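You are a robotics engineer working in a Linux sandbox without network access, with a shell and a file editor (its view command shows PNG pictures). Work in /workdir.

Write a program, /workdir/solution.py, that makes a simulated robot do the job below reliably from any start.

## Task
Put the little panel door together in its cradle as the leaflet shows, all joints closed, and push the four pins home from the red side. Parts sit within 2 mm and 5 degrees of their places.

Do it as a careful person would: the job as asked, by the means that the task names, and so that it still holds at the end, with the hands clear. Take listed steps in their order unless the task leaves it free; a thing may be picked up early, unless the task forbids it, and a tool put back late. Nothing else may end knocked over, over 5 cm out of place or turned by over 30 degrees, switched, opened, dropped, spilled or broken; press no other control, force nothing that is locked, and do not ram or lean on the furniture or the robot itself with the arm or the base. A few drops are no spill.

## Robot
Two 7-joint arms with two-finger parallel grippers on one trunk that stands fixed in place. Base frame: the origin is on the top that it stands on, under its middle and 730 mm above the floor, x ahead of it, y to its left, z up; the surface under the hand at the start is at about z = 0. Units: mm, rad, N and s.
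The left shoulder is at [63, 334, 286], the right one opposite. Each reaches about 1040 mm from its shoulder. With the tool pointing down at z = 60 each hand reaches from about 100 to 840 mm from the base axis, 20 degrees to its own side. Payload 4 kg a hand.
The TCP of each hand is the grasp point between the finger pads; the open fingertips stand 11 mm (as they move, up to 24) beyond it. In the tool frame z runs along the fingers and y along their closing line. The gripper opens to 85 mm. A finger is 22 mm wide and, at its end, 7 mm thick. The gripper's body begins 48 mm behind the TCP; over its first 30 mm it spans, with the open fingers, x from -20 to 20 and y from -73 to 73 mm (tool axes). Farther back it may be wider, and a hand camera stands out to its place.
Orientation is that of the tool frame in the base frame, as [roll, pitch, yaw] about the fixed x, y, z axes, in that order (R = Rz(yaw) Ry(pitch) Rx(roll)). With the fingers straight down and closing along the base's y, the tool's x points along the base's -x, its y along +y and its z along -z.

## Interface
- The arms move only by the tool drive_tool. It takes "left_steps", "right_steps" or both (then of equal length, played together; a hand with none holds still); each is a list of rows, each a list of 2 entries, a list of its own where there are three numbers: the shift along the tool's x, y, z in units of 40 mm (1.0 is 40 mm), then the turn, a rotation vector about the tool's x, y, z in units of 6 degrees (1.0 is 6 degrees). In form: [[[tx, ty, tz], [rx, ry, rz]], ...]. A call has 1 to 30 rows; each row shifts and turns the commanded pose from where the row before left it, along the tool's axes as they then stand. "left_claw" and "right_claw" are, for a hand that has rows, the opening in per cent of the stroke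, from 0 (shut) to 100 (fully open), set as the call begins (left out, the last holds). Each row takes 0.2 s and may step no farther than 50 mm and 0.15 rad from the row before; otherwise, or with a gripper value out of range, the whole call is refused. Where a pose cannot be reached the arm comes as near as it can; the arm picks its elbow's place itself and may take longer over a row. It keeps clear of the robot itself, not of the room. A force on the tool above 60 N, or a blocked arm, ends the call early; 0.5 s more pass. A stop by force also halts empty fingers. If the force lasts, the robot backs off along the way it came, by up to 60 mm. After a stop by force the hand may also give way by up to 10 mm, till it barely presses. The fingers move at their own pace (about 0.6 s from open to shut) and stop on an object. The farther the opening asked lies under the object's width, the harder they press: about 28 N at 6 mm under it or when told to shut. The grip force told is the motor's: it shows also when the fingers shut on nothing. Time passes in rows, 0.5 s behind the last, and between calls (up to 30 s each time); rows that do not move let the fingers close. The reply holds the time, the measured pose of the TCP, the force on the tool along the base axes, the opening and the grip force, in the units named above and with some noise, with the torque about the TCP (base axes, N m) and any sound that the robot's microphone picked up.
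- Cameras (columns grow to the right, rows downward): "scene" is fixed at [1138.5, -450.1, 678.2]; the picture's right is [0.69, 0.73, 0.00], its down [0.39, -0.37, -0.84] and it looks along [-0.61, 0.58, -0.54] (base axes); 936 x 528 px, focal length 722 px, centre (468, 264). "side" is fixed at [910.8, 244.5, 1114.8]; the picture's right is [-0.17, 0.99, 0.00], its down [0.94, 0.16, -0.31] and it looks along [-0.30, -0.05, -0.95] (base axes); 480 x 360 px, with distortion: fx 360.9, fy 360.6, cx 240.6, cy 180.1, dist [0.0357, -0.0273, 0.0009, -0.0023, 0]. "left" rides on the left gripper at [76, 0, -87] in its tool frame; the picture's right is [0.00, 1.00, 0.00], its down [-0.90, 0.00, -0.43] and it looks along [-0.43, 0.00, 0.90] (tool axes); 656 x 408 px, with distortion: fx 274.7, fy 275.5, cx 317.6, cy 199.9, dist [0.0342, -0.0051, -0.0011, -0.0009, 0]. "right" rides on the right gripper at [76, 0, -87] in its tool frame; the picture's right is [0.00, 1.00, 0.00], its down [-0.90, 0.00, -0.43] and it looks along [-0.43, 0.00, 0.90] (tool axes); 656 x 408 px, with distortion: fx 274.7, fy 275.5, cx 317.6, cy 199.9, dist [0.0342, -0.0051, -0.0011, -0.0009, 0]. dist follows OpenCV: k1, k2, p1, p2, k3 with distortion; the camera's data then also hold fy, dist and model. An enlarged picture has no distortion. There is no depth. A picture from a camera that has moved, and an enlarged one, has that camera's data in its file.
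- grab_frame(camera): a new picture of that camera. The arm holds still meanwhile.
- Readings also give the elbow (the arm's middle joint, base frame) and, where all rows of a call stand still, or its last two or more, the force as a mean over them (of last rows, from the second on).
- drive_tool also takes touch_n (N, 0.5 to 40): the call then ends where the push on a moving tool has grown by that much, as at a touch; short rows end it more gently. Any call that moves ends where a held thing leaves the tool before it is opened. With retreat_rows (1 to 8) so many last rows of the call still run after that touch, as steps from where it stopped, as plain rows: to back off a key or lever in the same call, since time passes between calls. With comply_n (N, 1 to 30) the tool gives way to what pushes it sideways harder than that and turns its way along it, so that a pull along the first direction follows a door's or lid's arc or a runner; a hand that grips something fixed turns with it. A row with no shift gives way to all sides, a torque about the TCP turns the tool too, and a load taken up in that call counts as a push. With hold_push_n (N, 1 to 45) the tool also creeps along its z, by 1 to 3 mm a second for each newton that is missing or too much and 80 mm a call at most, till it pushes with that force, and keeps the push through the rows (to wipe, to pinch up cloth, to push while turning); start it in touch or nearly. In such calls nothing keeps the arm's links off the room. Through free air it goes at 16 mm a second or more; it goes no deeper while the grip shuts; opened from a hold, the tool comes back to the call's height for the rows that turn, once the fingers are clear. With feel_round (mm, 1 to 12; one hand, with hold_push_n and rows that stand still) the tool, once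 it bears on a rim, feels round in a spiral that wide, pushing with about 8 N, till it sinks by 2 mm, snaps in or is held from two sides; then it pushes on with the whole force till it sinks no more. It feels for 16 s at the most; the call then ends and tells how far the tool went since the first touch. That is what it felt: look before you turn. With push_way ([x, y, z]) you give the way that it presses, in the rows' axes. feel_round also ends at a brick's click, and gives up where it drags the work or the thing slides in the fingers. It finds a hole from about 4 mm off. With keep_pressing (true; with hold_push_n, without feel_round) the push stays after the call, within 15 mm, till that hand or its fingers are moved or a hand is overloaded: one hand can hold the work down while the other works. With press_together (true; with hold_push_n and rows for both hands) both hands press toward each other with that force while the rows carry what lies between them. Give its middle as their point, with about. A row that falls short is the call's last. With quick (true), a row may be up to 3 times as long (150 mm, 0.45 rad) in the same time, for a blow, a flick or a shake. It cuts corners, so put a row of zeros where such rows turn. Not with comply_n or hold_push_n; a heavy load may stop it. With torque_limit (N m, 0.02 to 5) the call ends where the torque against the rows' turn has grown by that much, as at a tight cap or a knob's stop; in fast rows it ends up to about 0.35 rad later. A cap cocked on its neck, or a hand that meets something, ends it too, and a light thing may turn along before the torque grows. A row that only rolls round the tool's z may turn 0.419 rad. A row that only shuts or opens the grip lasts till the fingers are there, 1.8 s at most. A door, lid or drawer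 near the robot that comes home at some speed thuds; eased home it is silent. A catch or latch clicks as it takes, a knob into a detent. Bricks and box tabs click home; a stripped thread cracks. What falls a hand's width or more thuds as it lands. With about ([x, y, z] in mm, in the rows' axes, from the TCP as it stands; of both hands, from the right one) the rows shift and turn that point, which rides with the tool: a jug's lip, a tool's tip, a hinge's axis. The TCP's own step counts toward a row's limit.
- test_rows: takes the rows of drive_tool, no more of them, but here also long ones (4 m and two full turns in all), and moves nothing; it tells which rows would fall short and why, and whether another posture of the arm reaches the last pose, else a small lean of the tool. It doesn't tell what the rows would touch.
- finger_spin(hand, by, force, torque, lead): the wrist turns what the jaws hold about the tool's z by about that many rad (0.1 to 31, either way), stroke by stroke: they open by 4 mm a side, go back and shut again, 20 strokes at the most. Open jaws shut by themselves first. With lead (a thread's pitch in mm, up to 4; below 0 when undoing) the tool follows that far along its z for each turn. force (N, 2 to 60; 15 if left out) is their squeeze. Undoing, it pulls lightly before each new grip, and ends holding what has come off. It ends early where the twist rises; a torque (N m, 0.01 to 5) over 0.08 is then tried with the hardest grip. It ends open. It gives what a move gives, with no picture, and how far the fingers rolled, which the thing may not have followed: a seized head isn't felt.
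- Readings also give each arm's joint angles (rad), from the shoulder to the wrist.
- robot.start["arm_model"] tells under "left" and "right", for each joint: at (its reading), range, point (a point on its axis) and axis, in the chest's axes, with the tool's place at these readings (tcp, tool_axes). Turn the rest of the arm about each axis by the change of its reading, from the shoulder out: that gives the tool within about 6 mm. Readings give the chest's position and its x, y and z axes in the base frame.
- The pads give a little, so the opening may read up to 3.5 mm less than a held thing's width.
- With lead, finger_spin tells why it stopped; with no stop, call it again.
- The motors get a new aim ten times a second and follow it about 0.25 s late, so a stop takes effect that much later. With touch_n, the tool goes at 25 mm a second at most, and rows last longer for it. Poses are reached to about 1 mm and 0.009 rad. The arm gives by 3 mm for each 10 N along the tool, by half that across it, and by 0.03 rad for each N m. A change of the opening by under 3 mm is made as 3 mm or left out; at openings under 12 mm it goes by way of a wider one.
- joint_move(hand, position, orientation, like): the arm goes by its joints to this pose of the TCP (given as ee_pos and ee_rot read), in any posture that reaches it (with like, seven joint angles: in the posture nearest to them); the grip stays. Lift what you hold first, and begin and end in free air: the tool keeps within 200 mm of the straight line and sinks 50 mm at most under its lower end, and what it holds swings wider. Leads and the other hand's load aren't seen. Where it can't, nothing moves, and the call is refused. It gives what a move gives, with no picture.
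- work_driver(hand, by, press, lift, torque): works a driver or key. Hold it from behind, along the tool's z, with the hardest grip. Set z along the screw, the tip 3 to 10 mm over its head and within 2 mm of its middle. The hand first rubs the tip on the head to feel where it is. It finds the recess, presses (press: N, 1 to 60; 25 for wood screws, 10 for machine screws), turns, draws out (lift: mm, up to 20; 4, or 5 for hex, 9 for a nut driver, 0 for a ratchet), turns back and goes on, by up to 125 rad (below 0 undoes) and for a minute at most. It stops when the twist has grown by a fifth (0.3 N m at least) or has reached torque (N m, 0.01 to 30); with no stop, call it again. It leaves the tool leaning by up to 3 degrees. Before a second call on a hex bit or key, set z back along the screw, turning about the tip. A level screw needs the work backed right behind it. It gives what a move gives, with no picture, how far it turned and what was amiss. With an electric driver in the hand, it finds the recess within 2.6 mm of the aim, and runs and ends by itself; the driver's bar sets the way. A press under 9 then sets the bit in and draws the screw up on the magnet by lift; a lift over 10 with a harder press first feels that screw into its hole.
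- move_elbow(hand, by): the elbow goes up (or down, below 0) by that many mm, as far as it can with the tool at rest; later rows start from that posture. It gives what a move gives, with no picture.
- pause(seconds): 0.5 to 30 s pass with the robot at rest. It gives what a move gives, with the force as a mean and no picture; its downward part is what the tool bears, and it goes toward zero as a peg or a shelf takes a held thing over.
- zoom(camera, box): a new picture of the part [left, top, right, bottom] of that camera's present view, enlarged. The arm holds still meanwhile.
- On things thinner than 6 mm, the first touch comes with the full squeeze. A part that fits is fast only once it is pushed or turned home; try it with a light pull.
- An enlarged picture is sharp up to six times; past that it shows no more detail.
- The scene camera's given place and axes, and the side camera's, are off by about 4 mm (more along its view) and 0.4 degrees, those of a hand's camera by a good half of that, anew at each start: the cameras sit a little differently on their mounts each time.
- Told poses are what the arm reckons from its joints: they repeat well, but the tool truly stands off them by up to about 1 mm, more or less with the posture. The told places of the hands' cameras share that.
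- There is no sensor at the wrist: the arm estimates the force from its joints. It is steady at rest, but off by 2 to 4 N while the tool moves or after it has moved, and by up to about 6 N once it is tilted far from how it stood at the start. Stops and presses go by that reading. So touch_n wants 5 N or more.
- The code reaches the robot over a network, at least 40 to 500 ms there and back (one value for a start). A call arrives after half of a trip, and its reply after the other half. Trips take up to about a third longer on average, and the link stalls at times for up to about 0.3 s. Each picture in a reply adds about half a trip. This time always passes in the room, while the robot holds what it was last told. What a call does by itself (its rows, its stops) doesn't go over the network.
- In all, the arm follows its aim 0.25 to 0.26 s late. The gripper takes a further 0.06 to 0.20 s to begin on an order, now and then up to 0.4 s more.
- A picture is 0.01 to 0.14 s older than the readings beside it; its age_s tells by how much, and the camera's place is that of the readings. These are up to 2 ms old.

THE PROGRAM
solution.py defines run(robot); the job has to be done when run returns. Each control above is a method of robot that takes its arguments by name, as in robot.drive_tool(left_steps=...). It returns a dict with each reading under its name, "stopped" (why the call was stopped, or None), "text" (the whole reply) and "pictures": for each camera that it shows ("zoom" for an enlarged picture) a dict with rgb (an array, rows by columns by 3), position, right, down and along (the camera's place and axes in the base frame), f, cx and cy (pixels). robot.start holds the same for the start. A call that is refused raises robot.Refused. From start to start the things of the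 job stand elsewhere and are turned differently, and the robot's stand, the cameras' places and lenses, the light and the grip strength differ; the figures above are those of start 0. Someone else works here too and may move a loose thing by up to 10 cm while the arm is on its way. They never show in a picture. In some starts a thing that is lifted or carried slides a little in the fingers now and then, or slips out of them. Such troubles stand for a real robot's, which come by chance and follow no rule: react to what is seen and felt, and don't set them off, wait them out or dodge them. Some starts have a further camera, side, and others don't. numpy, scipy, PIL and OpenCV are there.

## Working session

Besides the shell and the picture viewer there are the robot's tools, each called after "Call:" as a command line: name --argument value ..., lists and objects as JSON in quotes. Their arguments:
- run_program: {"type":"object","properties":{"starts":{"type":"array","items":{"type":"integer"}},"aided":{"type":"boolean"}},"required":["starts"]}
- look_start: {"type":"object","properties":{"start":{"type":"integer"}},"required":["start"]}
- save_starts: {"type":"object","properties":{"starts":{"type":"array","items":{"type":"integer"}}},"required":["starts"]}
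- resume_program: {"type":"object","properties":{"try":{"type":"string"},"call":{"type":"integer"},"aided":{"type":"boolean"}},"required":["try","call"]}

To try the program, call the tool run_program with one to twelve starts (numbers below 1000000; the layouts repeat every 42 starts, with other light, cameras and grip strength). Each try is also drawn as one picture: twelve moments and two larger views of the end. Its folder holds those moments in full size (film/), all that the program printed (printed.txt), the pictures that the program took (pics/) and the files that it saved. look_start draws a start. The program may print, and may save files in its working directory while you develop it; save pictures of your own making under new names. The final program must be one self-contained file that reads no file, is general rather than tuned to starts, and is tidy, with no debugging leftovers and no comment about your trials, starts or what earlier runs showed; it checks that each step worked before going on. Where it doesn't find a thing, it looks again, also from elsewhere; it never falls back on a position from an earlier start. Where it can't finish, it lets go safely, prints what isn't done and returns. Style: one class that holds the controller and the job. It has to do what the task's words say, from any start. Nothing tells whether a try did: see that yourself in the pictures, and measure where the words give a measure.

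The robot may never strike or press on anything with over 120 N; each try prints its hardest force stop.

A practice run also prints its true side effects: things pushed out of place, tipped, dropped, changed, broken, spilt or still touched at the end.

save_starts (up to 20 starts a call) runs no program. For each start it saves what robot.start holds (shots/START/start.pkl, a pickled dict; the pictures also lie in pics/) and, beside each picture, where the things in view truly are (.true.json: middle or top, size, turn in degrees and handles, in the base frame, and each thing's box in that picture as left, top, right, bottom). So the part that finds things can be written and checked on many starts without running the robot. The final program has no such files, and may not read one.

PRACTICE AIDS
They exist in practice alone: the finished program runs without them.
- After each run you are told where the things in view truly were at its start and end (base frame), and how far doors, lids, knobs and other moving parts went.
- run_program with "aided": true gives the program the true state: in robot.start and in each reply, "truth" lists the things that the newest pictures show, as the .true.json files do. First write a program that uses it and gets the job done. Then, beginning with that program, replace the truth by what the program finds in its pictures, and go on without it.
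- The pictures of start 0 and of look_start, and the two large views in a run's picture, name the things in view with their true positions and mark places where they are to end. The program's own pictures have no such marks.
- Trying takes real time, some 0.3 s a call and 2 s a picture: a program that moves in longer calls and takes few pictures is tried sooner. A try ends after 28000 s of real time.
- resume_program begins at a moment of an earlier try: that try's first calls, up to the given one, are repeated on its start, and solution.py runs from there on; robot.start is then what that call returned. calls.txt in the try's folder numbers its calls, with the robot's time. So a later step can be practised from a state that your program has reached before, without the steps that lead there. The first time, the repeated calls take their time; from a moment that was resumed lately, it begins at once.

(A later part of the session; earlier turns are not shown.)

View /workdir/pics/a.png

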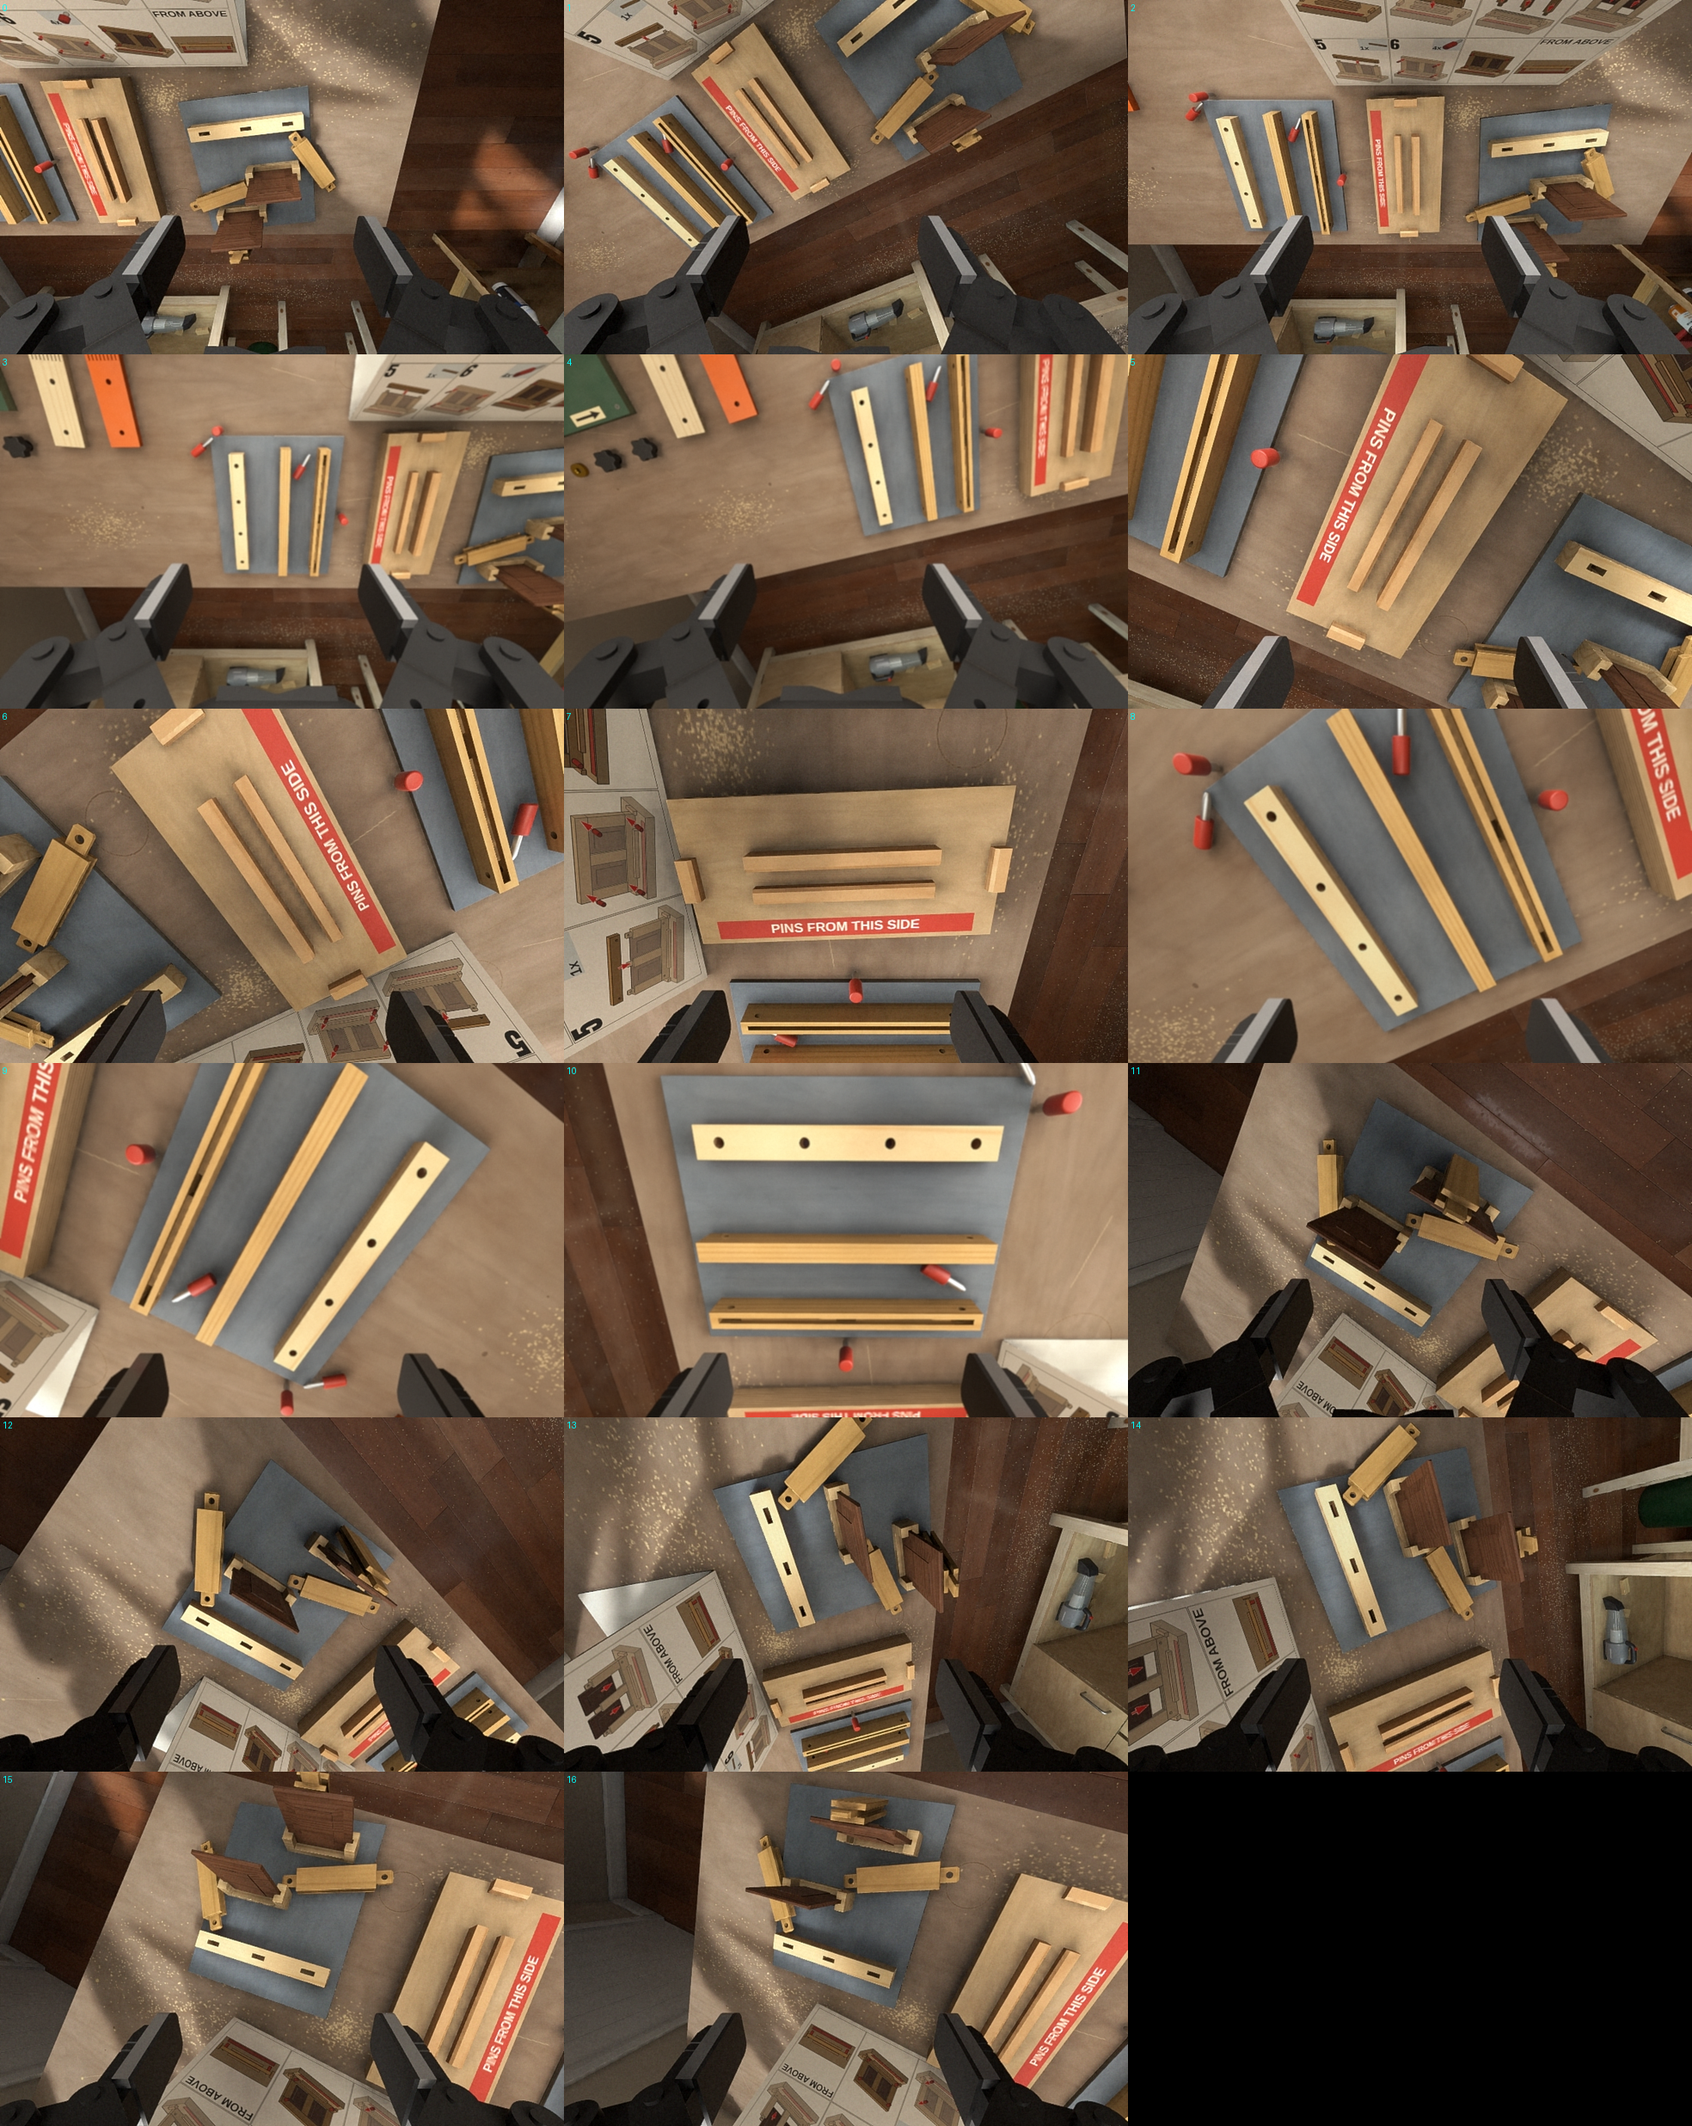

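Call:
run_program --starts '[0,6,7,8,11,12,14,22,1,16]' --aided true

```text
start 0: the program ran to its end; ended at 125 s after 50 calls; force stops 0; side effects: none; picture: runs/009_start0/film.png
truly, at the start (base frame, mm): door cradle middle [544.0, 364.0, 32.0], turned 180.0 degrees; oak stile middle [548.0, 66.0, 27.0], turned -180.0 degrees; oak stile middle [549.0, -4.0, 27.0], turned -180.0 degrees; drawbore pin middle [404.0, -58.0, 17.0], turned -30.0 degrees; drawbore pin middle [542.0, -129.0, 16.0], turned -69.0 degrees; drawbore pin middle [661.0, -45.0, 16.0], turned 66.0 degrees; drawbore pin middle [425.0, -134.0, 16.0], turned -28.0 degrees; oak end rail middle [416.0, 605.0, 32.0], turned -55.0 degrees; oak centre rail middle [350.0, 524.0, 10.0], turned -89.0 degrees; oak end rail middle [591.0, 518.0, 18.0], turned 95.0 degrees; raised walnut panel middle [659.0, 593.0, 78.0], turned 99.0 degrees; raised walnut panel middle [553.0, 657.0, 78.0], turned 99.0 degrees; orange featherboard middle [316.0, -310.0, 7.0], turned -179.0 degrees; black star knob middle [415.0, -505.0, 14.0], turned -90.0 degrees; new featherboard middle [316.0, -405.0, 7.0], turned 176.0 degrees; door leaflet middle [257.0, 215.0, 133.0], turned 94.0 degrees
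truly, at the end (base frame, mm): door cradle middle [544.0, 364.0, 32.0], turned 180.0 degrees; oak stile middle [548.0, 66.0, 27.0], turned -180.0 degrees; oak stile middle [549.0, -4.0, 27.0], turned -180.0 degrees; drawbore pin middle [404.0, -58.0, 17.0], turned -30.0 degrees; drawbore pin middle [542.0, -129.0, 16.0], turned -69.0 degrees; drawbore pin middle [661.0, -45.0, 16.0], turned 66.0 degrees; drawbore pin middle [425.0, -134.0, 16.0], turned -28.0 degrees; oak end rail middle [416.0, 605.0, 32.0], turned -55.0 degrees; oak centre rail middle [350.0, 524.0, 10.0], turned -89.0 degrees; oak end rail middle [591.0, 518.0, 18.0], turned 95.0 degrees; raised walnut panel middle [659.0, 593.0, 78.0], turned 99.0 degrees; raised walnut panel middle [553.0, 657.0, 78.0], turned 99.0 degrees; stile and pin board middle [549.0, -19.0, 18.0], turned 90.0 degrees
wide 26.9
rail 65.9
stile 124.9
123.39888501167297 1.570528074

start 6: the program ran to its end; ended at 110 s after 50 calls; force stops 0; side effects: none; picture: runs/009_start6/film.png
truly, at the start (base frame, mm): door cradle middle [600.0, 197.0, 32.0], turned 2.0 degrees; oak stile middle [564.0, -3.0, 27.0], turned 174.0 degrees; oak stile middle [557.0, -73.0, 27.0], turned 174.0 degrees; drawbore pin middle [490.0, -201.0, 16.0], turned -174.0 degrees; drawbore pin middle [608.0, -191.0, 16.0], turned -97.0 degrees; drawbore pin middle [413.0, -176.0, 16.0], turned -68.0 degrees; drawbore pin middle [571.0, -132.0, 16.0], turned -103.0 degrees; oak end rail middle [596.0, 520.0, 18.0], turned 179.0 degrees; oak centre rail middle [556.0, 660.0, 91.0], turned -80.0 degrees; oak end rail middle [493.0, 646.0, 18.0], turned -164.0 degrees; raised walnut panel middle [644.0, 582.0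, 78.0], turned 100.0 degrees; raised walnut panel middle [536.0, 645.0, 78.0], turned 100.0 degrees; stile and pin board middle [555.0, -87.0, 18.0], turned 84.0 degrees; rail and panel board middle [539.0, 605.0, 25.0], turned 100.0 degrees; orange featherboard middle [316.0, -360.0, 7.0], turned -179.0 degrees; door leaflet middle [253.0, 213.0, 133.0], turned 91.0 degrees
truly, at the end (base frame, mm): door cradle middle [600.0, 197.0, 32.0], turned 2.0 degrees; oak stile middle [564.0, -3.0, 27.0], turned 174.0 degrees; oak stile middle [557.0, -73.0, 27.0], turned 174.0 degrees; drawbore pin middle [490.0, -201.0, 16.0], turned -174.0 degrees; drawbore pin middle [608.0, -191.0, 16.0], turned -97.0 degrees; drawbore pin middle [413.0, -176.0, 16.0], turned -68.0 degrees; drawbore pin middle [571.0, -132.0, 16.0], turned -103.0 degrees; oak end rail middle [596.0, 520.0, 18.0], turned 179.0 degrees; oak centre rail middle [556.0, 660.0, 91.0], turned -80.0 degrees; oak end rail middle [493.0, 646.0, 18.0], turned -164.0 degrees; raised walnut panel middle [644.0, 582.0, 78.0], turned 100.0 degrees; raised walnut panel middle [536.0, 645.0, 78.0], turned 100.0 degrees; stile and pin board middle [555.0, -87.0, 18.0], turned 84.0 degrees; orange featherboard middle [316.0, -360.0, 7.0], turned -179.0 degrees
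wide 28.4
rail 62.5
stile 109.5
108.85550951957703 1.480376709

start 7: the program ran to its end; ended at 126 s after 50 calls; force stops 0; side effects: none; picture: runs/009_start7/film.png
truly, at the start (base frame, mm): door cradle middle [596.0, 179.0, 32.0], turned -100.0 degrees; oak stile middle [601.0, -143.0, 27.0], turned 179.0 degrees; oak stile middle [550.0, -110.0, 27.0], turned 180.0 degrees; drawbore pin middle [692.0, -181.0, 16.0], turned 6.0 degrees; drawbore pin middle [505.0, -256.0, 26.0], turned 16.0 degrees; drawbore pin middle [688.0, -226.0, 16.0], turned 80.0 degrees; drawbore pin middle [617.0, -257.0, 26.0], turned 77.0 degrees; oak end rail middle [363.0, 391.0, 52.0], turned 96.0 degrees; oak centre rail middle [560.0, 624.0, 15.0], turned -92.0 degrees; oak end rail middle [405.0, 555.0, 18.0], turned 7.0 degrees; raised walnut panel middle [647.0, 447.0, 78.0], turned 88.0 degrees; raised walnut panel middle [555.0, 531.0, 78.0], turned 88.0 degrees; orange featherboard middle [316.0, -410.0, 7.0], turned -179.0 degrees; door leaflet middle [252.0, 209.0, 133.0], turned 93.0 degrees; stile and pin board middle [550.0, -125.0, 18.0], turned 90.0 degrees; new featherboard middle [316.0, -505.0, 7.0], turned 176.0 degrees
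truly, at the end (base frame, mm): door cradle middle [596.0, 179.0, 32.0], turned -100.0 degrees; oak stile middle [601.0, -143.0, 27.0], turned 179.0 degrees; oak stile middle [550.0, -110.0, 27.0], turned 180.0 degrees; drawbore pin middle [692.0, -181.0, 16.0], turned 6.0 degrees; drawbore pin middle [505.0, -256.0, 26.0], turned 16.0 degrees; drawbore pin middle [688.0, -226.0, 16.0], turned 80.0 degrees; drawbore pin middle [617.0, -257.0, 26.0], turned 77.0 degrees; oak end rail middle [363.0, 391.0, 52.0], turned 96.0 degrees; oak centre rail middle [560.0, 624.0, 15.0], turned -92.0 degrees; oak end rail middle [405.0, 555.0, 18.0], turned 7.0 degrees; raised walnut panel middle [647.0, 447.0, 78.0], turned 88.0 degrees; raised walnut panel middle [555.0, 531.0, 78.0], turned 88.0 degrees; stile and pin board middle [550.0, -125.0, 18.0], turned 90.0 degrees; orange featherboard middle [316.0, -410.0, 7.0], turned -179.0 degrees
wide 17.0
rail 59.6
stile 125.5
123.86040377616882 1.58844181

start 8: the program ran to its end; ended at 96 s after 50 calls; force stops 0; side effects: none; picture: runs/009_start8/film.png
truly, at the start (base frame, mm): door cradle middle [523.0, 98.0, 32.0], turned -81.0 degrees; oak stile middle [287.0, -17.0, 27.0], turned -46.0 degrees; oak stile middle [311.0, -113.0, 27.0], turned 135.0 degrees; drawbore pin middle [370.0, -216.0, 16.0], turned -121.0 degrees; drawbore pin middle [106.0, -89.0, 12.0], turned -144.0 degrees; drawbore pin middle [392.0, -131.0, 16.0], turned 128.0 degrees; drawbore pin middle [323.0, -302.0, 16.0], turned -39.0 degrees; oak end rail middle [848.0, 346.0, 18.0], turned 168.0 degrees; oak centre rail middle [699.0, 219.0, 18.0], turned -71.0 degrees; oak end rail middle [611.0, 360.0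, 18.0], turned 126.0 degrees; raised walnut panel middle [799.0, 200.0, 78.0], turned 51.0 degrees; raised walnut panel middle [777.0, 322.0, 78.0], turned 51.0 degrees; door leaflet middle [326.0, 319.0, 133.0], turned 48.0 degrees; stile and pin board middle [301.0, -124.0, 18.0], turned 45.0 degrees
truly, at the end (base frame, mm): door cradle middle [523.0, 98.0, 32.0], turned -81.0 degrees; oak stile middle [287.0, -17.0, 27.0], turned -46.0 degrees; oak stile middle [311.0, -113.0, 27.0], turned 135.0 degrees; drawbore pin middle [370.0, -216.0, 16.0], turned -121.0 degrees; drawbore pin middle [106.0, -89.0, 12.0], turned -144.0 degrees; drawbore pin middle [392.0, -131.0, 16.0], turned 128.0 degrees; drawbore pin middle [323.0, -302.0, 16.0], turned -39.0 degrees; oak end rail middle [848.0, 346.0, 18.0], turned 168.0 degrees; oak centre rail middle [699.0, 219.0, 18.0], turned -71.0 degrees; oak end rail middle [611.0, 360.0, 18.0], turned 126.0 degrees; raised walnut panel middle [799.0, 200.0, 78.0], turned 51.0 degrees; raised walnut panel middle [777.0, 322.0, 78.0], turned 51.0 degrees; stile and pin board middle [301.0, -124.0, 18.0], turned 45.0 degrees
wide 14.9
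rail 50.8
stile 95.6
106.92902636528015 1.7056167

start 11: the program ran to its end; ended at 105 s after 51 calls; force stops 0; side effects: none; picture: runs/009_start11/film.png
truly, at the start (base frame, mm): door cradle middle [536.0, 232.0, 32.0], turned -173.0 degrees; oak stile middle [559.0, -62.0, 27.0], turned 177.0 degrees; oak stile middle [555.0, -132.0, 27.0], turned 177.0 degrees; drawbore pin middle [529.0, -14.0, 26.0], turned -2.0 degrees; drawbore pin middle [454.0, -11.0, 26.0], turned 151.0 degrees; drawbore pin middle [727.0, -111.0, 7.0], turned 7.0 degrees; drawbore pin middle [336.0, -59.0, 7.0], turned 162.0 degrees; oak end rail middle [398.0, 500.0, 18.0], turned -176.0 degrees; oak centre rail middle [609.0, 552.0, 18.0], turned 158.0 degrees; oak end rail middle [539.0, 591.0, 80.0], turned -156.0 degrees; raised walnut panel middle [641.0, 438.0, 78.0], turned 89.0 degrees; raised walnut panel middle [548.0, 519.0, 78.0], turned 89.0 degrees; rail and panel board middle [542.0, 479.0, 25.0], turned 89.0 degrees; door leaflet middle [263.0, 177.0, 133.0], turned 90.0 degrees; stile and pin board middle [555.0, -147.0, 18.0], turned 87.0 degrees
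truly, at the end (base frame, mm): door cradle middle [536.0, 232.0, 32.0], turned -173.0 degrees; oak stile middle [559.0, -62.0, 27.0], turned 177.0 degrees; oak stile middle [555.0, -132.0, 27.0], turned 177.0 degrees; drawbore pin middle [529.0, -14.0, 26.0], turned -2.0 degrees; drawbore pin middle [454.0, -11.0, 26.0], turned 151.0 degrees; drawbore pin middle [727.0, -111.0, 7.0], turned 7.0 degrees; drawbore pin middle [336.0, -59.0, 7.0], turned 162.0 degrees; oak end rail middle [398.0, 500.0, 18.0], turned -176.0 degrees; oak centre rail middle [609.0, 552.0, 18.0], turned 158.0 degrees; oak end rail middle [539.0, 591.0, 80.0], turned -156.0 degrees; raised walnut panel middle [641.0, 438.0, 78.0], turned 89.0 degrees; raised walnut panel middle [548.0, 519.0, 78.0], turned 89.0 degrees; stile and pin board middle [555.0, -147.0, 18.0], turned 87.0 degrees
wide 27.9
rail 61.7
stile 104.5
117.82518553733826 1.706757146

start 12: the program ran to its end; ended at 130 s after 54 calls; force stops 0; side effects: none; picture: runs/009_start12/film.png
truly, at the start (base frame, mm): door cradle middle [462.0, 2.0, 32.0], turned 52.0 degrees; oak stile middle [281.0, -153.0, 27.0], turned 140.0 degrees; oak stile middle [236.0, -206.0, 27.0], turned 140.0 degrees; drawbore pin middle [270.0, -100.0, 16.0], turned 75.0 degrees; drawbore pin middle [208.0, -340.0, 16.0], turned 16.0 degrees; drawbore pin middle [197.0, -18.0, 26.0], turned 166.0 degrees; drawbore pin middle [239.0, -75.0, 16.0], turned 174.0 degrees; oak end rail middle [637.0, 201.0, 18.0], turned 145.0 degrees; oak centre rail middle [705.0, 321.0, 18.0], turned -51.0 degrees; oak end rail middle [549.0, 321.0, 15.0], turned -47.0 degrees; raised walnut panel middle [740.0, 137.0, 78.0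], turned 43.0 degrees; raised walnut panel middle [733.0, 261.0, 78.0], turned 43.0 degrees; door leaflet middle [294.0, 270.0, 133.0], turned 47.0 degrees; stile and pin board middle [227.0, -218.0, 18.0], turned 50.0 degrees; rail and panel board middle [700.0, 238.0, 25.0], turned 43.0 degrees
truly, at the end (base frame, mm): door cradle middle [462.0, 2.0, 32.0], turned 52.0 degrees; oak stile middle [281.0, -153.0, 27.0], turned 140.0 degrees; oak stile middle [236.0, -206.0, 27.0], turned 140.0 degrees; drawbore pin middle [270.0, -100.0, 16.0], turned 75.0 degrees; drawbore pin middle [208.0, -340.0, 16.0], turned 16.0 degrees; drawbore pin middle [197.0, -18.0, 26.0], turned 166.0 degrees; drawbore pin middle [239.0, -75.0, 16.0], turned 174.0 degrees; oak end rail middle [637.0, 201.0, 18.0], turned 145.0 degrees; oak centre rail middle [705.0, 321.0, 18.0], turned -51.0 degrees; oak end rail middle [549.0, 321.0, 15.0], turned -47.0 degrees; raised walnut panel middle [740.0, 137.0, 78.0], turned 43.0 degrees; raised walnut panel middle [733.0, 261.0, 78.0], turned 43.0 degrees; stile and pin board middle [227.0, -218.0, 18.0], turned 50.0 degrees
wide 16.8
rail 56.8
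stile 128.8
129.23184370994568 1.786923274

start 14: the program ran to its end; ended at 109 s after 51 calls; force stops 0; side effects: none; picture: runs/009_start14/film.png
truly, at the start (base frame, mm): door cradle middle [510.0, 280.0, 32.0], turned 90.0 degrees; oak stile middle [602.0, 107.0, 9.0], turned 178.0 degrees; oak stile middle [568.0, -21.0, 27.0], turned 178.0 degrees; drawbore pin middle [643.0, -63.0, 16.0], turned -88.0 degrees; drawbore pin middle [438.0, -151.0, 16.0], turned 115.0 degrees; drawbore pin middle [632.0, -144.0, 16.0], turned 82.0 degrees; drawbore pin middle [717.0, 18.0, 16.0], turned -105.0 degrees; oak end rail middle [713.0, 577.0, 18.0], turned -156.0 degrees; oak centre rail middle [426.0, 552.0, 32.0], turned -40.0 degrees; oak end rail middle [349.0, 641.0, 14.0], turned 105.0 degrees; raised walnut panel middle [655.0, 621.0, 78.0], turned 99.0 degrees; raised walnut panel middle [549.0, 686.0, 78.0], turned 99.0 degrees; door leaflet middle [260.0, 246.0, 133.0], turned 91.0 degrees; rail and panel board middle [550.0, 646.0, 25.0], turned 99.0 degrees; stile and pin board middle [567.0, -36.0, 18.0], turned 88.0 degrees; orange featherboard middle [316.0, -310.0, 7.0], turned -179.0 degrees
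truly, at the end (base frame, mm): door cradle middle [510.0, 280.0, 32.0], turned 90.0 degrees; oak stile middle [602.0, 107.0, 9.0], turned 178.0 degrees; oak stile middle [568.0, -21.0, 27.0], turned 178.0 degrees; drawbore pin middle [643.0, -63.0, 16.0], turned -88.0 degrees; drawbore pin middle [438.0, -151.0, 16.0], turned 115.0 degrees; drawbore pin middle [632.0, -144.0, 16.0], turned 82.0 degrees; drawbore pin middle [717.0, 18.0, 16.0], turned -105.0 degrees; oak end rail middle [713.0, 577.0, 18.0], turned -156.0 degrees; oak centre rail middle [426.0, 552.0, 32.0], turned -40.0 degrees; oak end rail middle [349.0, 641.0, 14.0], turned 105.0 degrees; raised walnut panel middle [655.0, 621.0, 78.0], turned 99.0 degrees; raised walnut panel middle [549.0, 686.0, 78.0], turned 99.0 degrees; stile and pin board middle [567.0, -36.0, 18.0], turned 88.0 degrees
wide 27.0
rail 59.9
stile 108.3
110.3768904209137 1.623285029

start 22: the program ran to its end; ended at 141 s after 51 calls; force stops 0; side effects: none; picture: runs/009_start22/film.png
truly, at the start (base frame, mm): door cradle middle [495.0, 9.0, 32.0], turned -39.0 degrees; oak stile middle [286.0, -129.0, 27.0], turned 135.0 degrees; oak stile middle [237.0, -179.0, 27.0], turned 135.0 degrees; drawbore pin middle [156.0, -279.0, 16.0], turned -102.0 degrees; drawbore pin middle [323.0, -32.0, 8.0], turned 54.0 degrees; drawbore pin middle [271.0, -277.0, 16.0], turned -169.0 degrees; drawbore pin middle [42.0, -231.0, 8.0], turned -144.0 degrees; oak end rail middle [764.0, 171.0, 18.0], turned -171.0 degrees; oak centre rail middle [708.0, 217.0, 42.0], turned -39.0 degrees; oak end rail middle [644.0, 170.0, 27.0], turned -94.0 degrees; raised walnut panel middle [679.0, 118.0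, 78.0], turned 41.0 degrees; raised walnut panel middle [676.0, 242.0, 78.0], turned 41.0 degrees; stile and pin board middle [227.0, -190.0, 18.0], turned 45.0 degrees
truly, at the end (base frame, mm): door cradle middle [495.0, 9.0, 32.0], turned -39.0 degrees; oak stile middle [286.0, -129.0, 27.0], turned 135.0 degrees; oak stile middle [237.0, -179.0, 27.0], turned 135.0 degrees; drawbore pin middle [156.0, -279.0, 16.0], turned -102.0 degrees; drawbore pin middle [323.0, -32.0, 8.0], turned 54.0 degrees; drawbore pin middle [271.0, -277.0, 16.0], turned -169.0 degrees; drawbore pin middle [42.0, -231.0, 8.0], turned -144.0 degrees; oak end rail middle [764.0, 171.0, 18.0], turned -171.0 degrees; oak centre rail middle [708.0, 217.0, 42.0], turned -39.0 degrees; oak end rail middle [644.0, 170.0, 27.0], turned -94.0 degrees; raised walnut panel middle [679.0, 118.0, 78.0], turned 41.0 degrees; raised walnut panel middle [676.0, 242.0, 78.0], turned 41.0 degrees; stile and pin board middle [227.0, -190.0, 18.0], turned 45.0 degrees
wide 28.4
rail 68.9
stile 140.0
129.16208624839783 1.742958593

start 1: the program ran to its end; ended at 89 s after 50 calls; force stops 0; side effects: none; picture: runs/009_start1/film.png
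truly, at the start (base frame, mm): door cradle middle [586.0, 140.0, 32.0], turned -11.0 degrees; oak stile middle [603.0, -55.0, 27.0], turned 176.0 degrees; oak stile middle [559.0, -104.0, 27.0], turned 175.0 degrees; drawbore pin middle [723.0, -122.0, 26.0], turned -171.0 degrees; drawbore pin middle [408.0, -220.0, 16.0], turned -151.0 degrees; drawbore pin middle [564.0, -265.0, 7.0], turned -135.0 degrees; drawbore pin middle [498.0, -287.0, 8.0], turned -67.0 degrees; oak end rail middle [507.0, 366.0, 18.0], turned -11.0 degrees; oak centre rail middle [701.0, 353.0, 18.0], turned 176.0 degrees; oak end rail middle [663.0, 505.0, 21.0], turned 115.0 degrees; raised walnut panel middle [661.0, 401.0, 78.0], turned 83.0 degrees; raised walnut panel middle [576.0, 493.0, 78.0], turned 83.0 degrees; door leaflet middle [262.0, 191.0, 133.0], turned 89.0 degrees; stile and pin board middle [558.0, -119.0, 18.0], turned 85.0 degrees; rail and panel board middle [566.0, 454.0, 25.0], turned 83.0 degrees
truly, at the end (base frame, mm): door cradle middle [586.0, 140.0, 32.0], turned -11.0 degrees; oak stile middle [603.0, -55.0, 27.0], turned 176.0 degrees; oak stile middle [559.0, -104.0, 27.0], turned 175.0 degrees; drawbore pin middle [723.0, -122.0, 26.0], turned -171.0 degrees; drawbore pin middle [408.0, -220.0, 16.0], turned -151.0 degrees; drawbore pin middle [564.0, -265.0, 7.0], turned -135.0 degrees; drawbore pin middle [498.0, -287.0, 8.0], turned -67.0 degrees; oak end rail middle [507.0, 366.0, 18.0], turned -11.0 degrees; oak centre rail middle [701.0, 353.0, 18.0], turned 176.0 degrees; oak end rail middle [663.0, 505.0, 21.0], turned 115.0 degrees; raised walnut panel middle [661.0, 401.0, 78.0], turned 83.0 degrees; raised walnut panel middle [576.0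, 493.0, 78.0], turned 83.0 degrees; stile and pin board middle [558.0, -119.0, 18.0], turned 85.0 degrees; orange featherboard middle [316.0, -410.0, 7.0], turned -179.0 degrees
wide 14.3
rail 46.8
stile 89.1
100.54095792770386 1.766151111

start 16: the program ran to its end; ended at 126 s after 50 calls; force stops 0; side effects: none; picture: runs/009_start16/film.png
truly, at the start (base frame, mm): door cradle middle [574.0, 162.0, 32.0], turned -5.0 degrees; oak stile middle [558.0, -79.0, 27.0], turned 176.0 degrees; oak stile middle [554.0, -149.0, 27.0], turned 176.0 degrees; drawbore pin middle [418.0, -191.0, 16.0], turned -135.0 degrees; drawbore pin middle [670.0, -37.0, 26.0], turned 156.0 degrees; drawbore pin middle [665.0, -186.0, 16.0], turned 77.0 degrees; drawbore pin middle [584.0, -213.0, 16.0], turned 113.0 degrees; oak end rail middle [700.0, 455.0, 18.0], turned -13.0 degrees; oak centre rail middle [409.0, 585.0, 18.0], turned -62.0 degrees; oak end rail middle [501.0, 513.0, 18.0], turned -9.0 degrees; raised walnut panel middle [653.0, 439.0, 78.0], turned 93.0 degrees; raised walnut panel middle [554.0, 514.0, 78.0], turned 93.0 degrees; door leaflet middle [262.0, 117.0, 133.0], turned 90.0 degrees; stile and pin board middle [553.0, -164.0, 18.0], turned 86.0 degrees; rail and panel board middle [551.0, 474.0, 25.0], turned 93.0 degrees
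truly, at the end (base frame, mm): door cradle middle [574.0, 162.0, 32.0], turned -5.0 degrees; oak stile middle [558.0, -79.0, 27.0], turned 176.0 degrees; oak stile middle [554.0, -149.0, 27.0], turned 176.0 degrees; drawbore pin middle [418.0, -191.0, 16.0], turned -135.0 degrees; drawbore pin middle [670.0, -37.0, 26.0], turned 156.0 degrees; drawbore pin middle [665.0, -186.0, 16.0], turned 77.0 degrees; drawbore pin middle [584.0, -213.0, 16.0], turned 113.0 degrees; oak end rail middle [700.0, 455.0, 18.0], turned -13.0 degrees; oak centre rail middle [409.0, 585.0, 18.0], turned -62.0 degrees; oak end rail middle [501.0, 513.0, 18.0], turned -9.0 degrees; raised walnut panel middle [653.0, 439.0, 78.0], turned 93.0 degrees; raised walnut panel middle [554.0, 514.0, 78.0], turned 93.0 degrees; stile and pin board middle [553.0, -164.0, 18.0], turned 86.0 degrees; orange featherboard middle [316.0, -410.0, 7.0], turned -179.0 degrees
wide 38.8
rail 76.7
stile 125.7
116.126300573349 1.501490149
```

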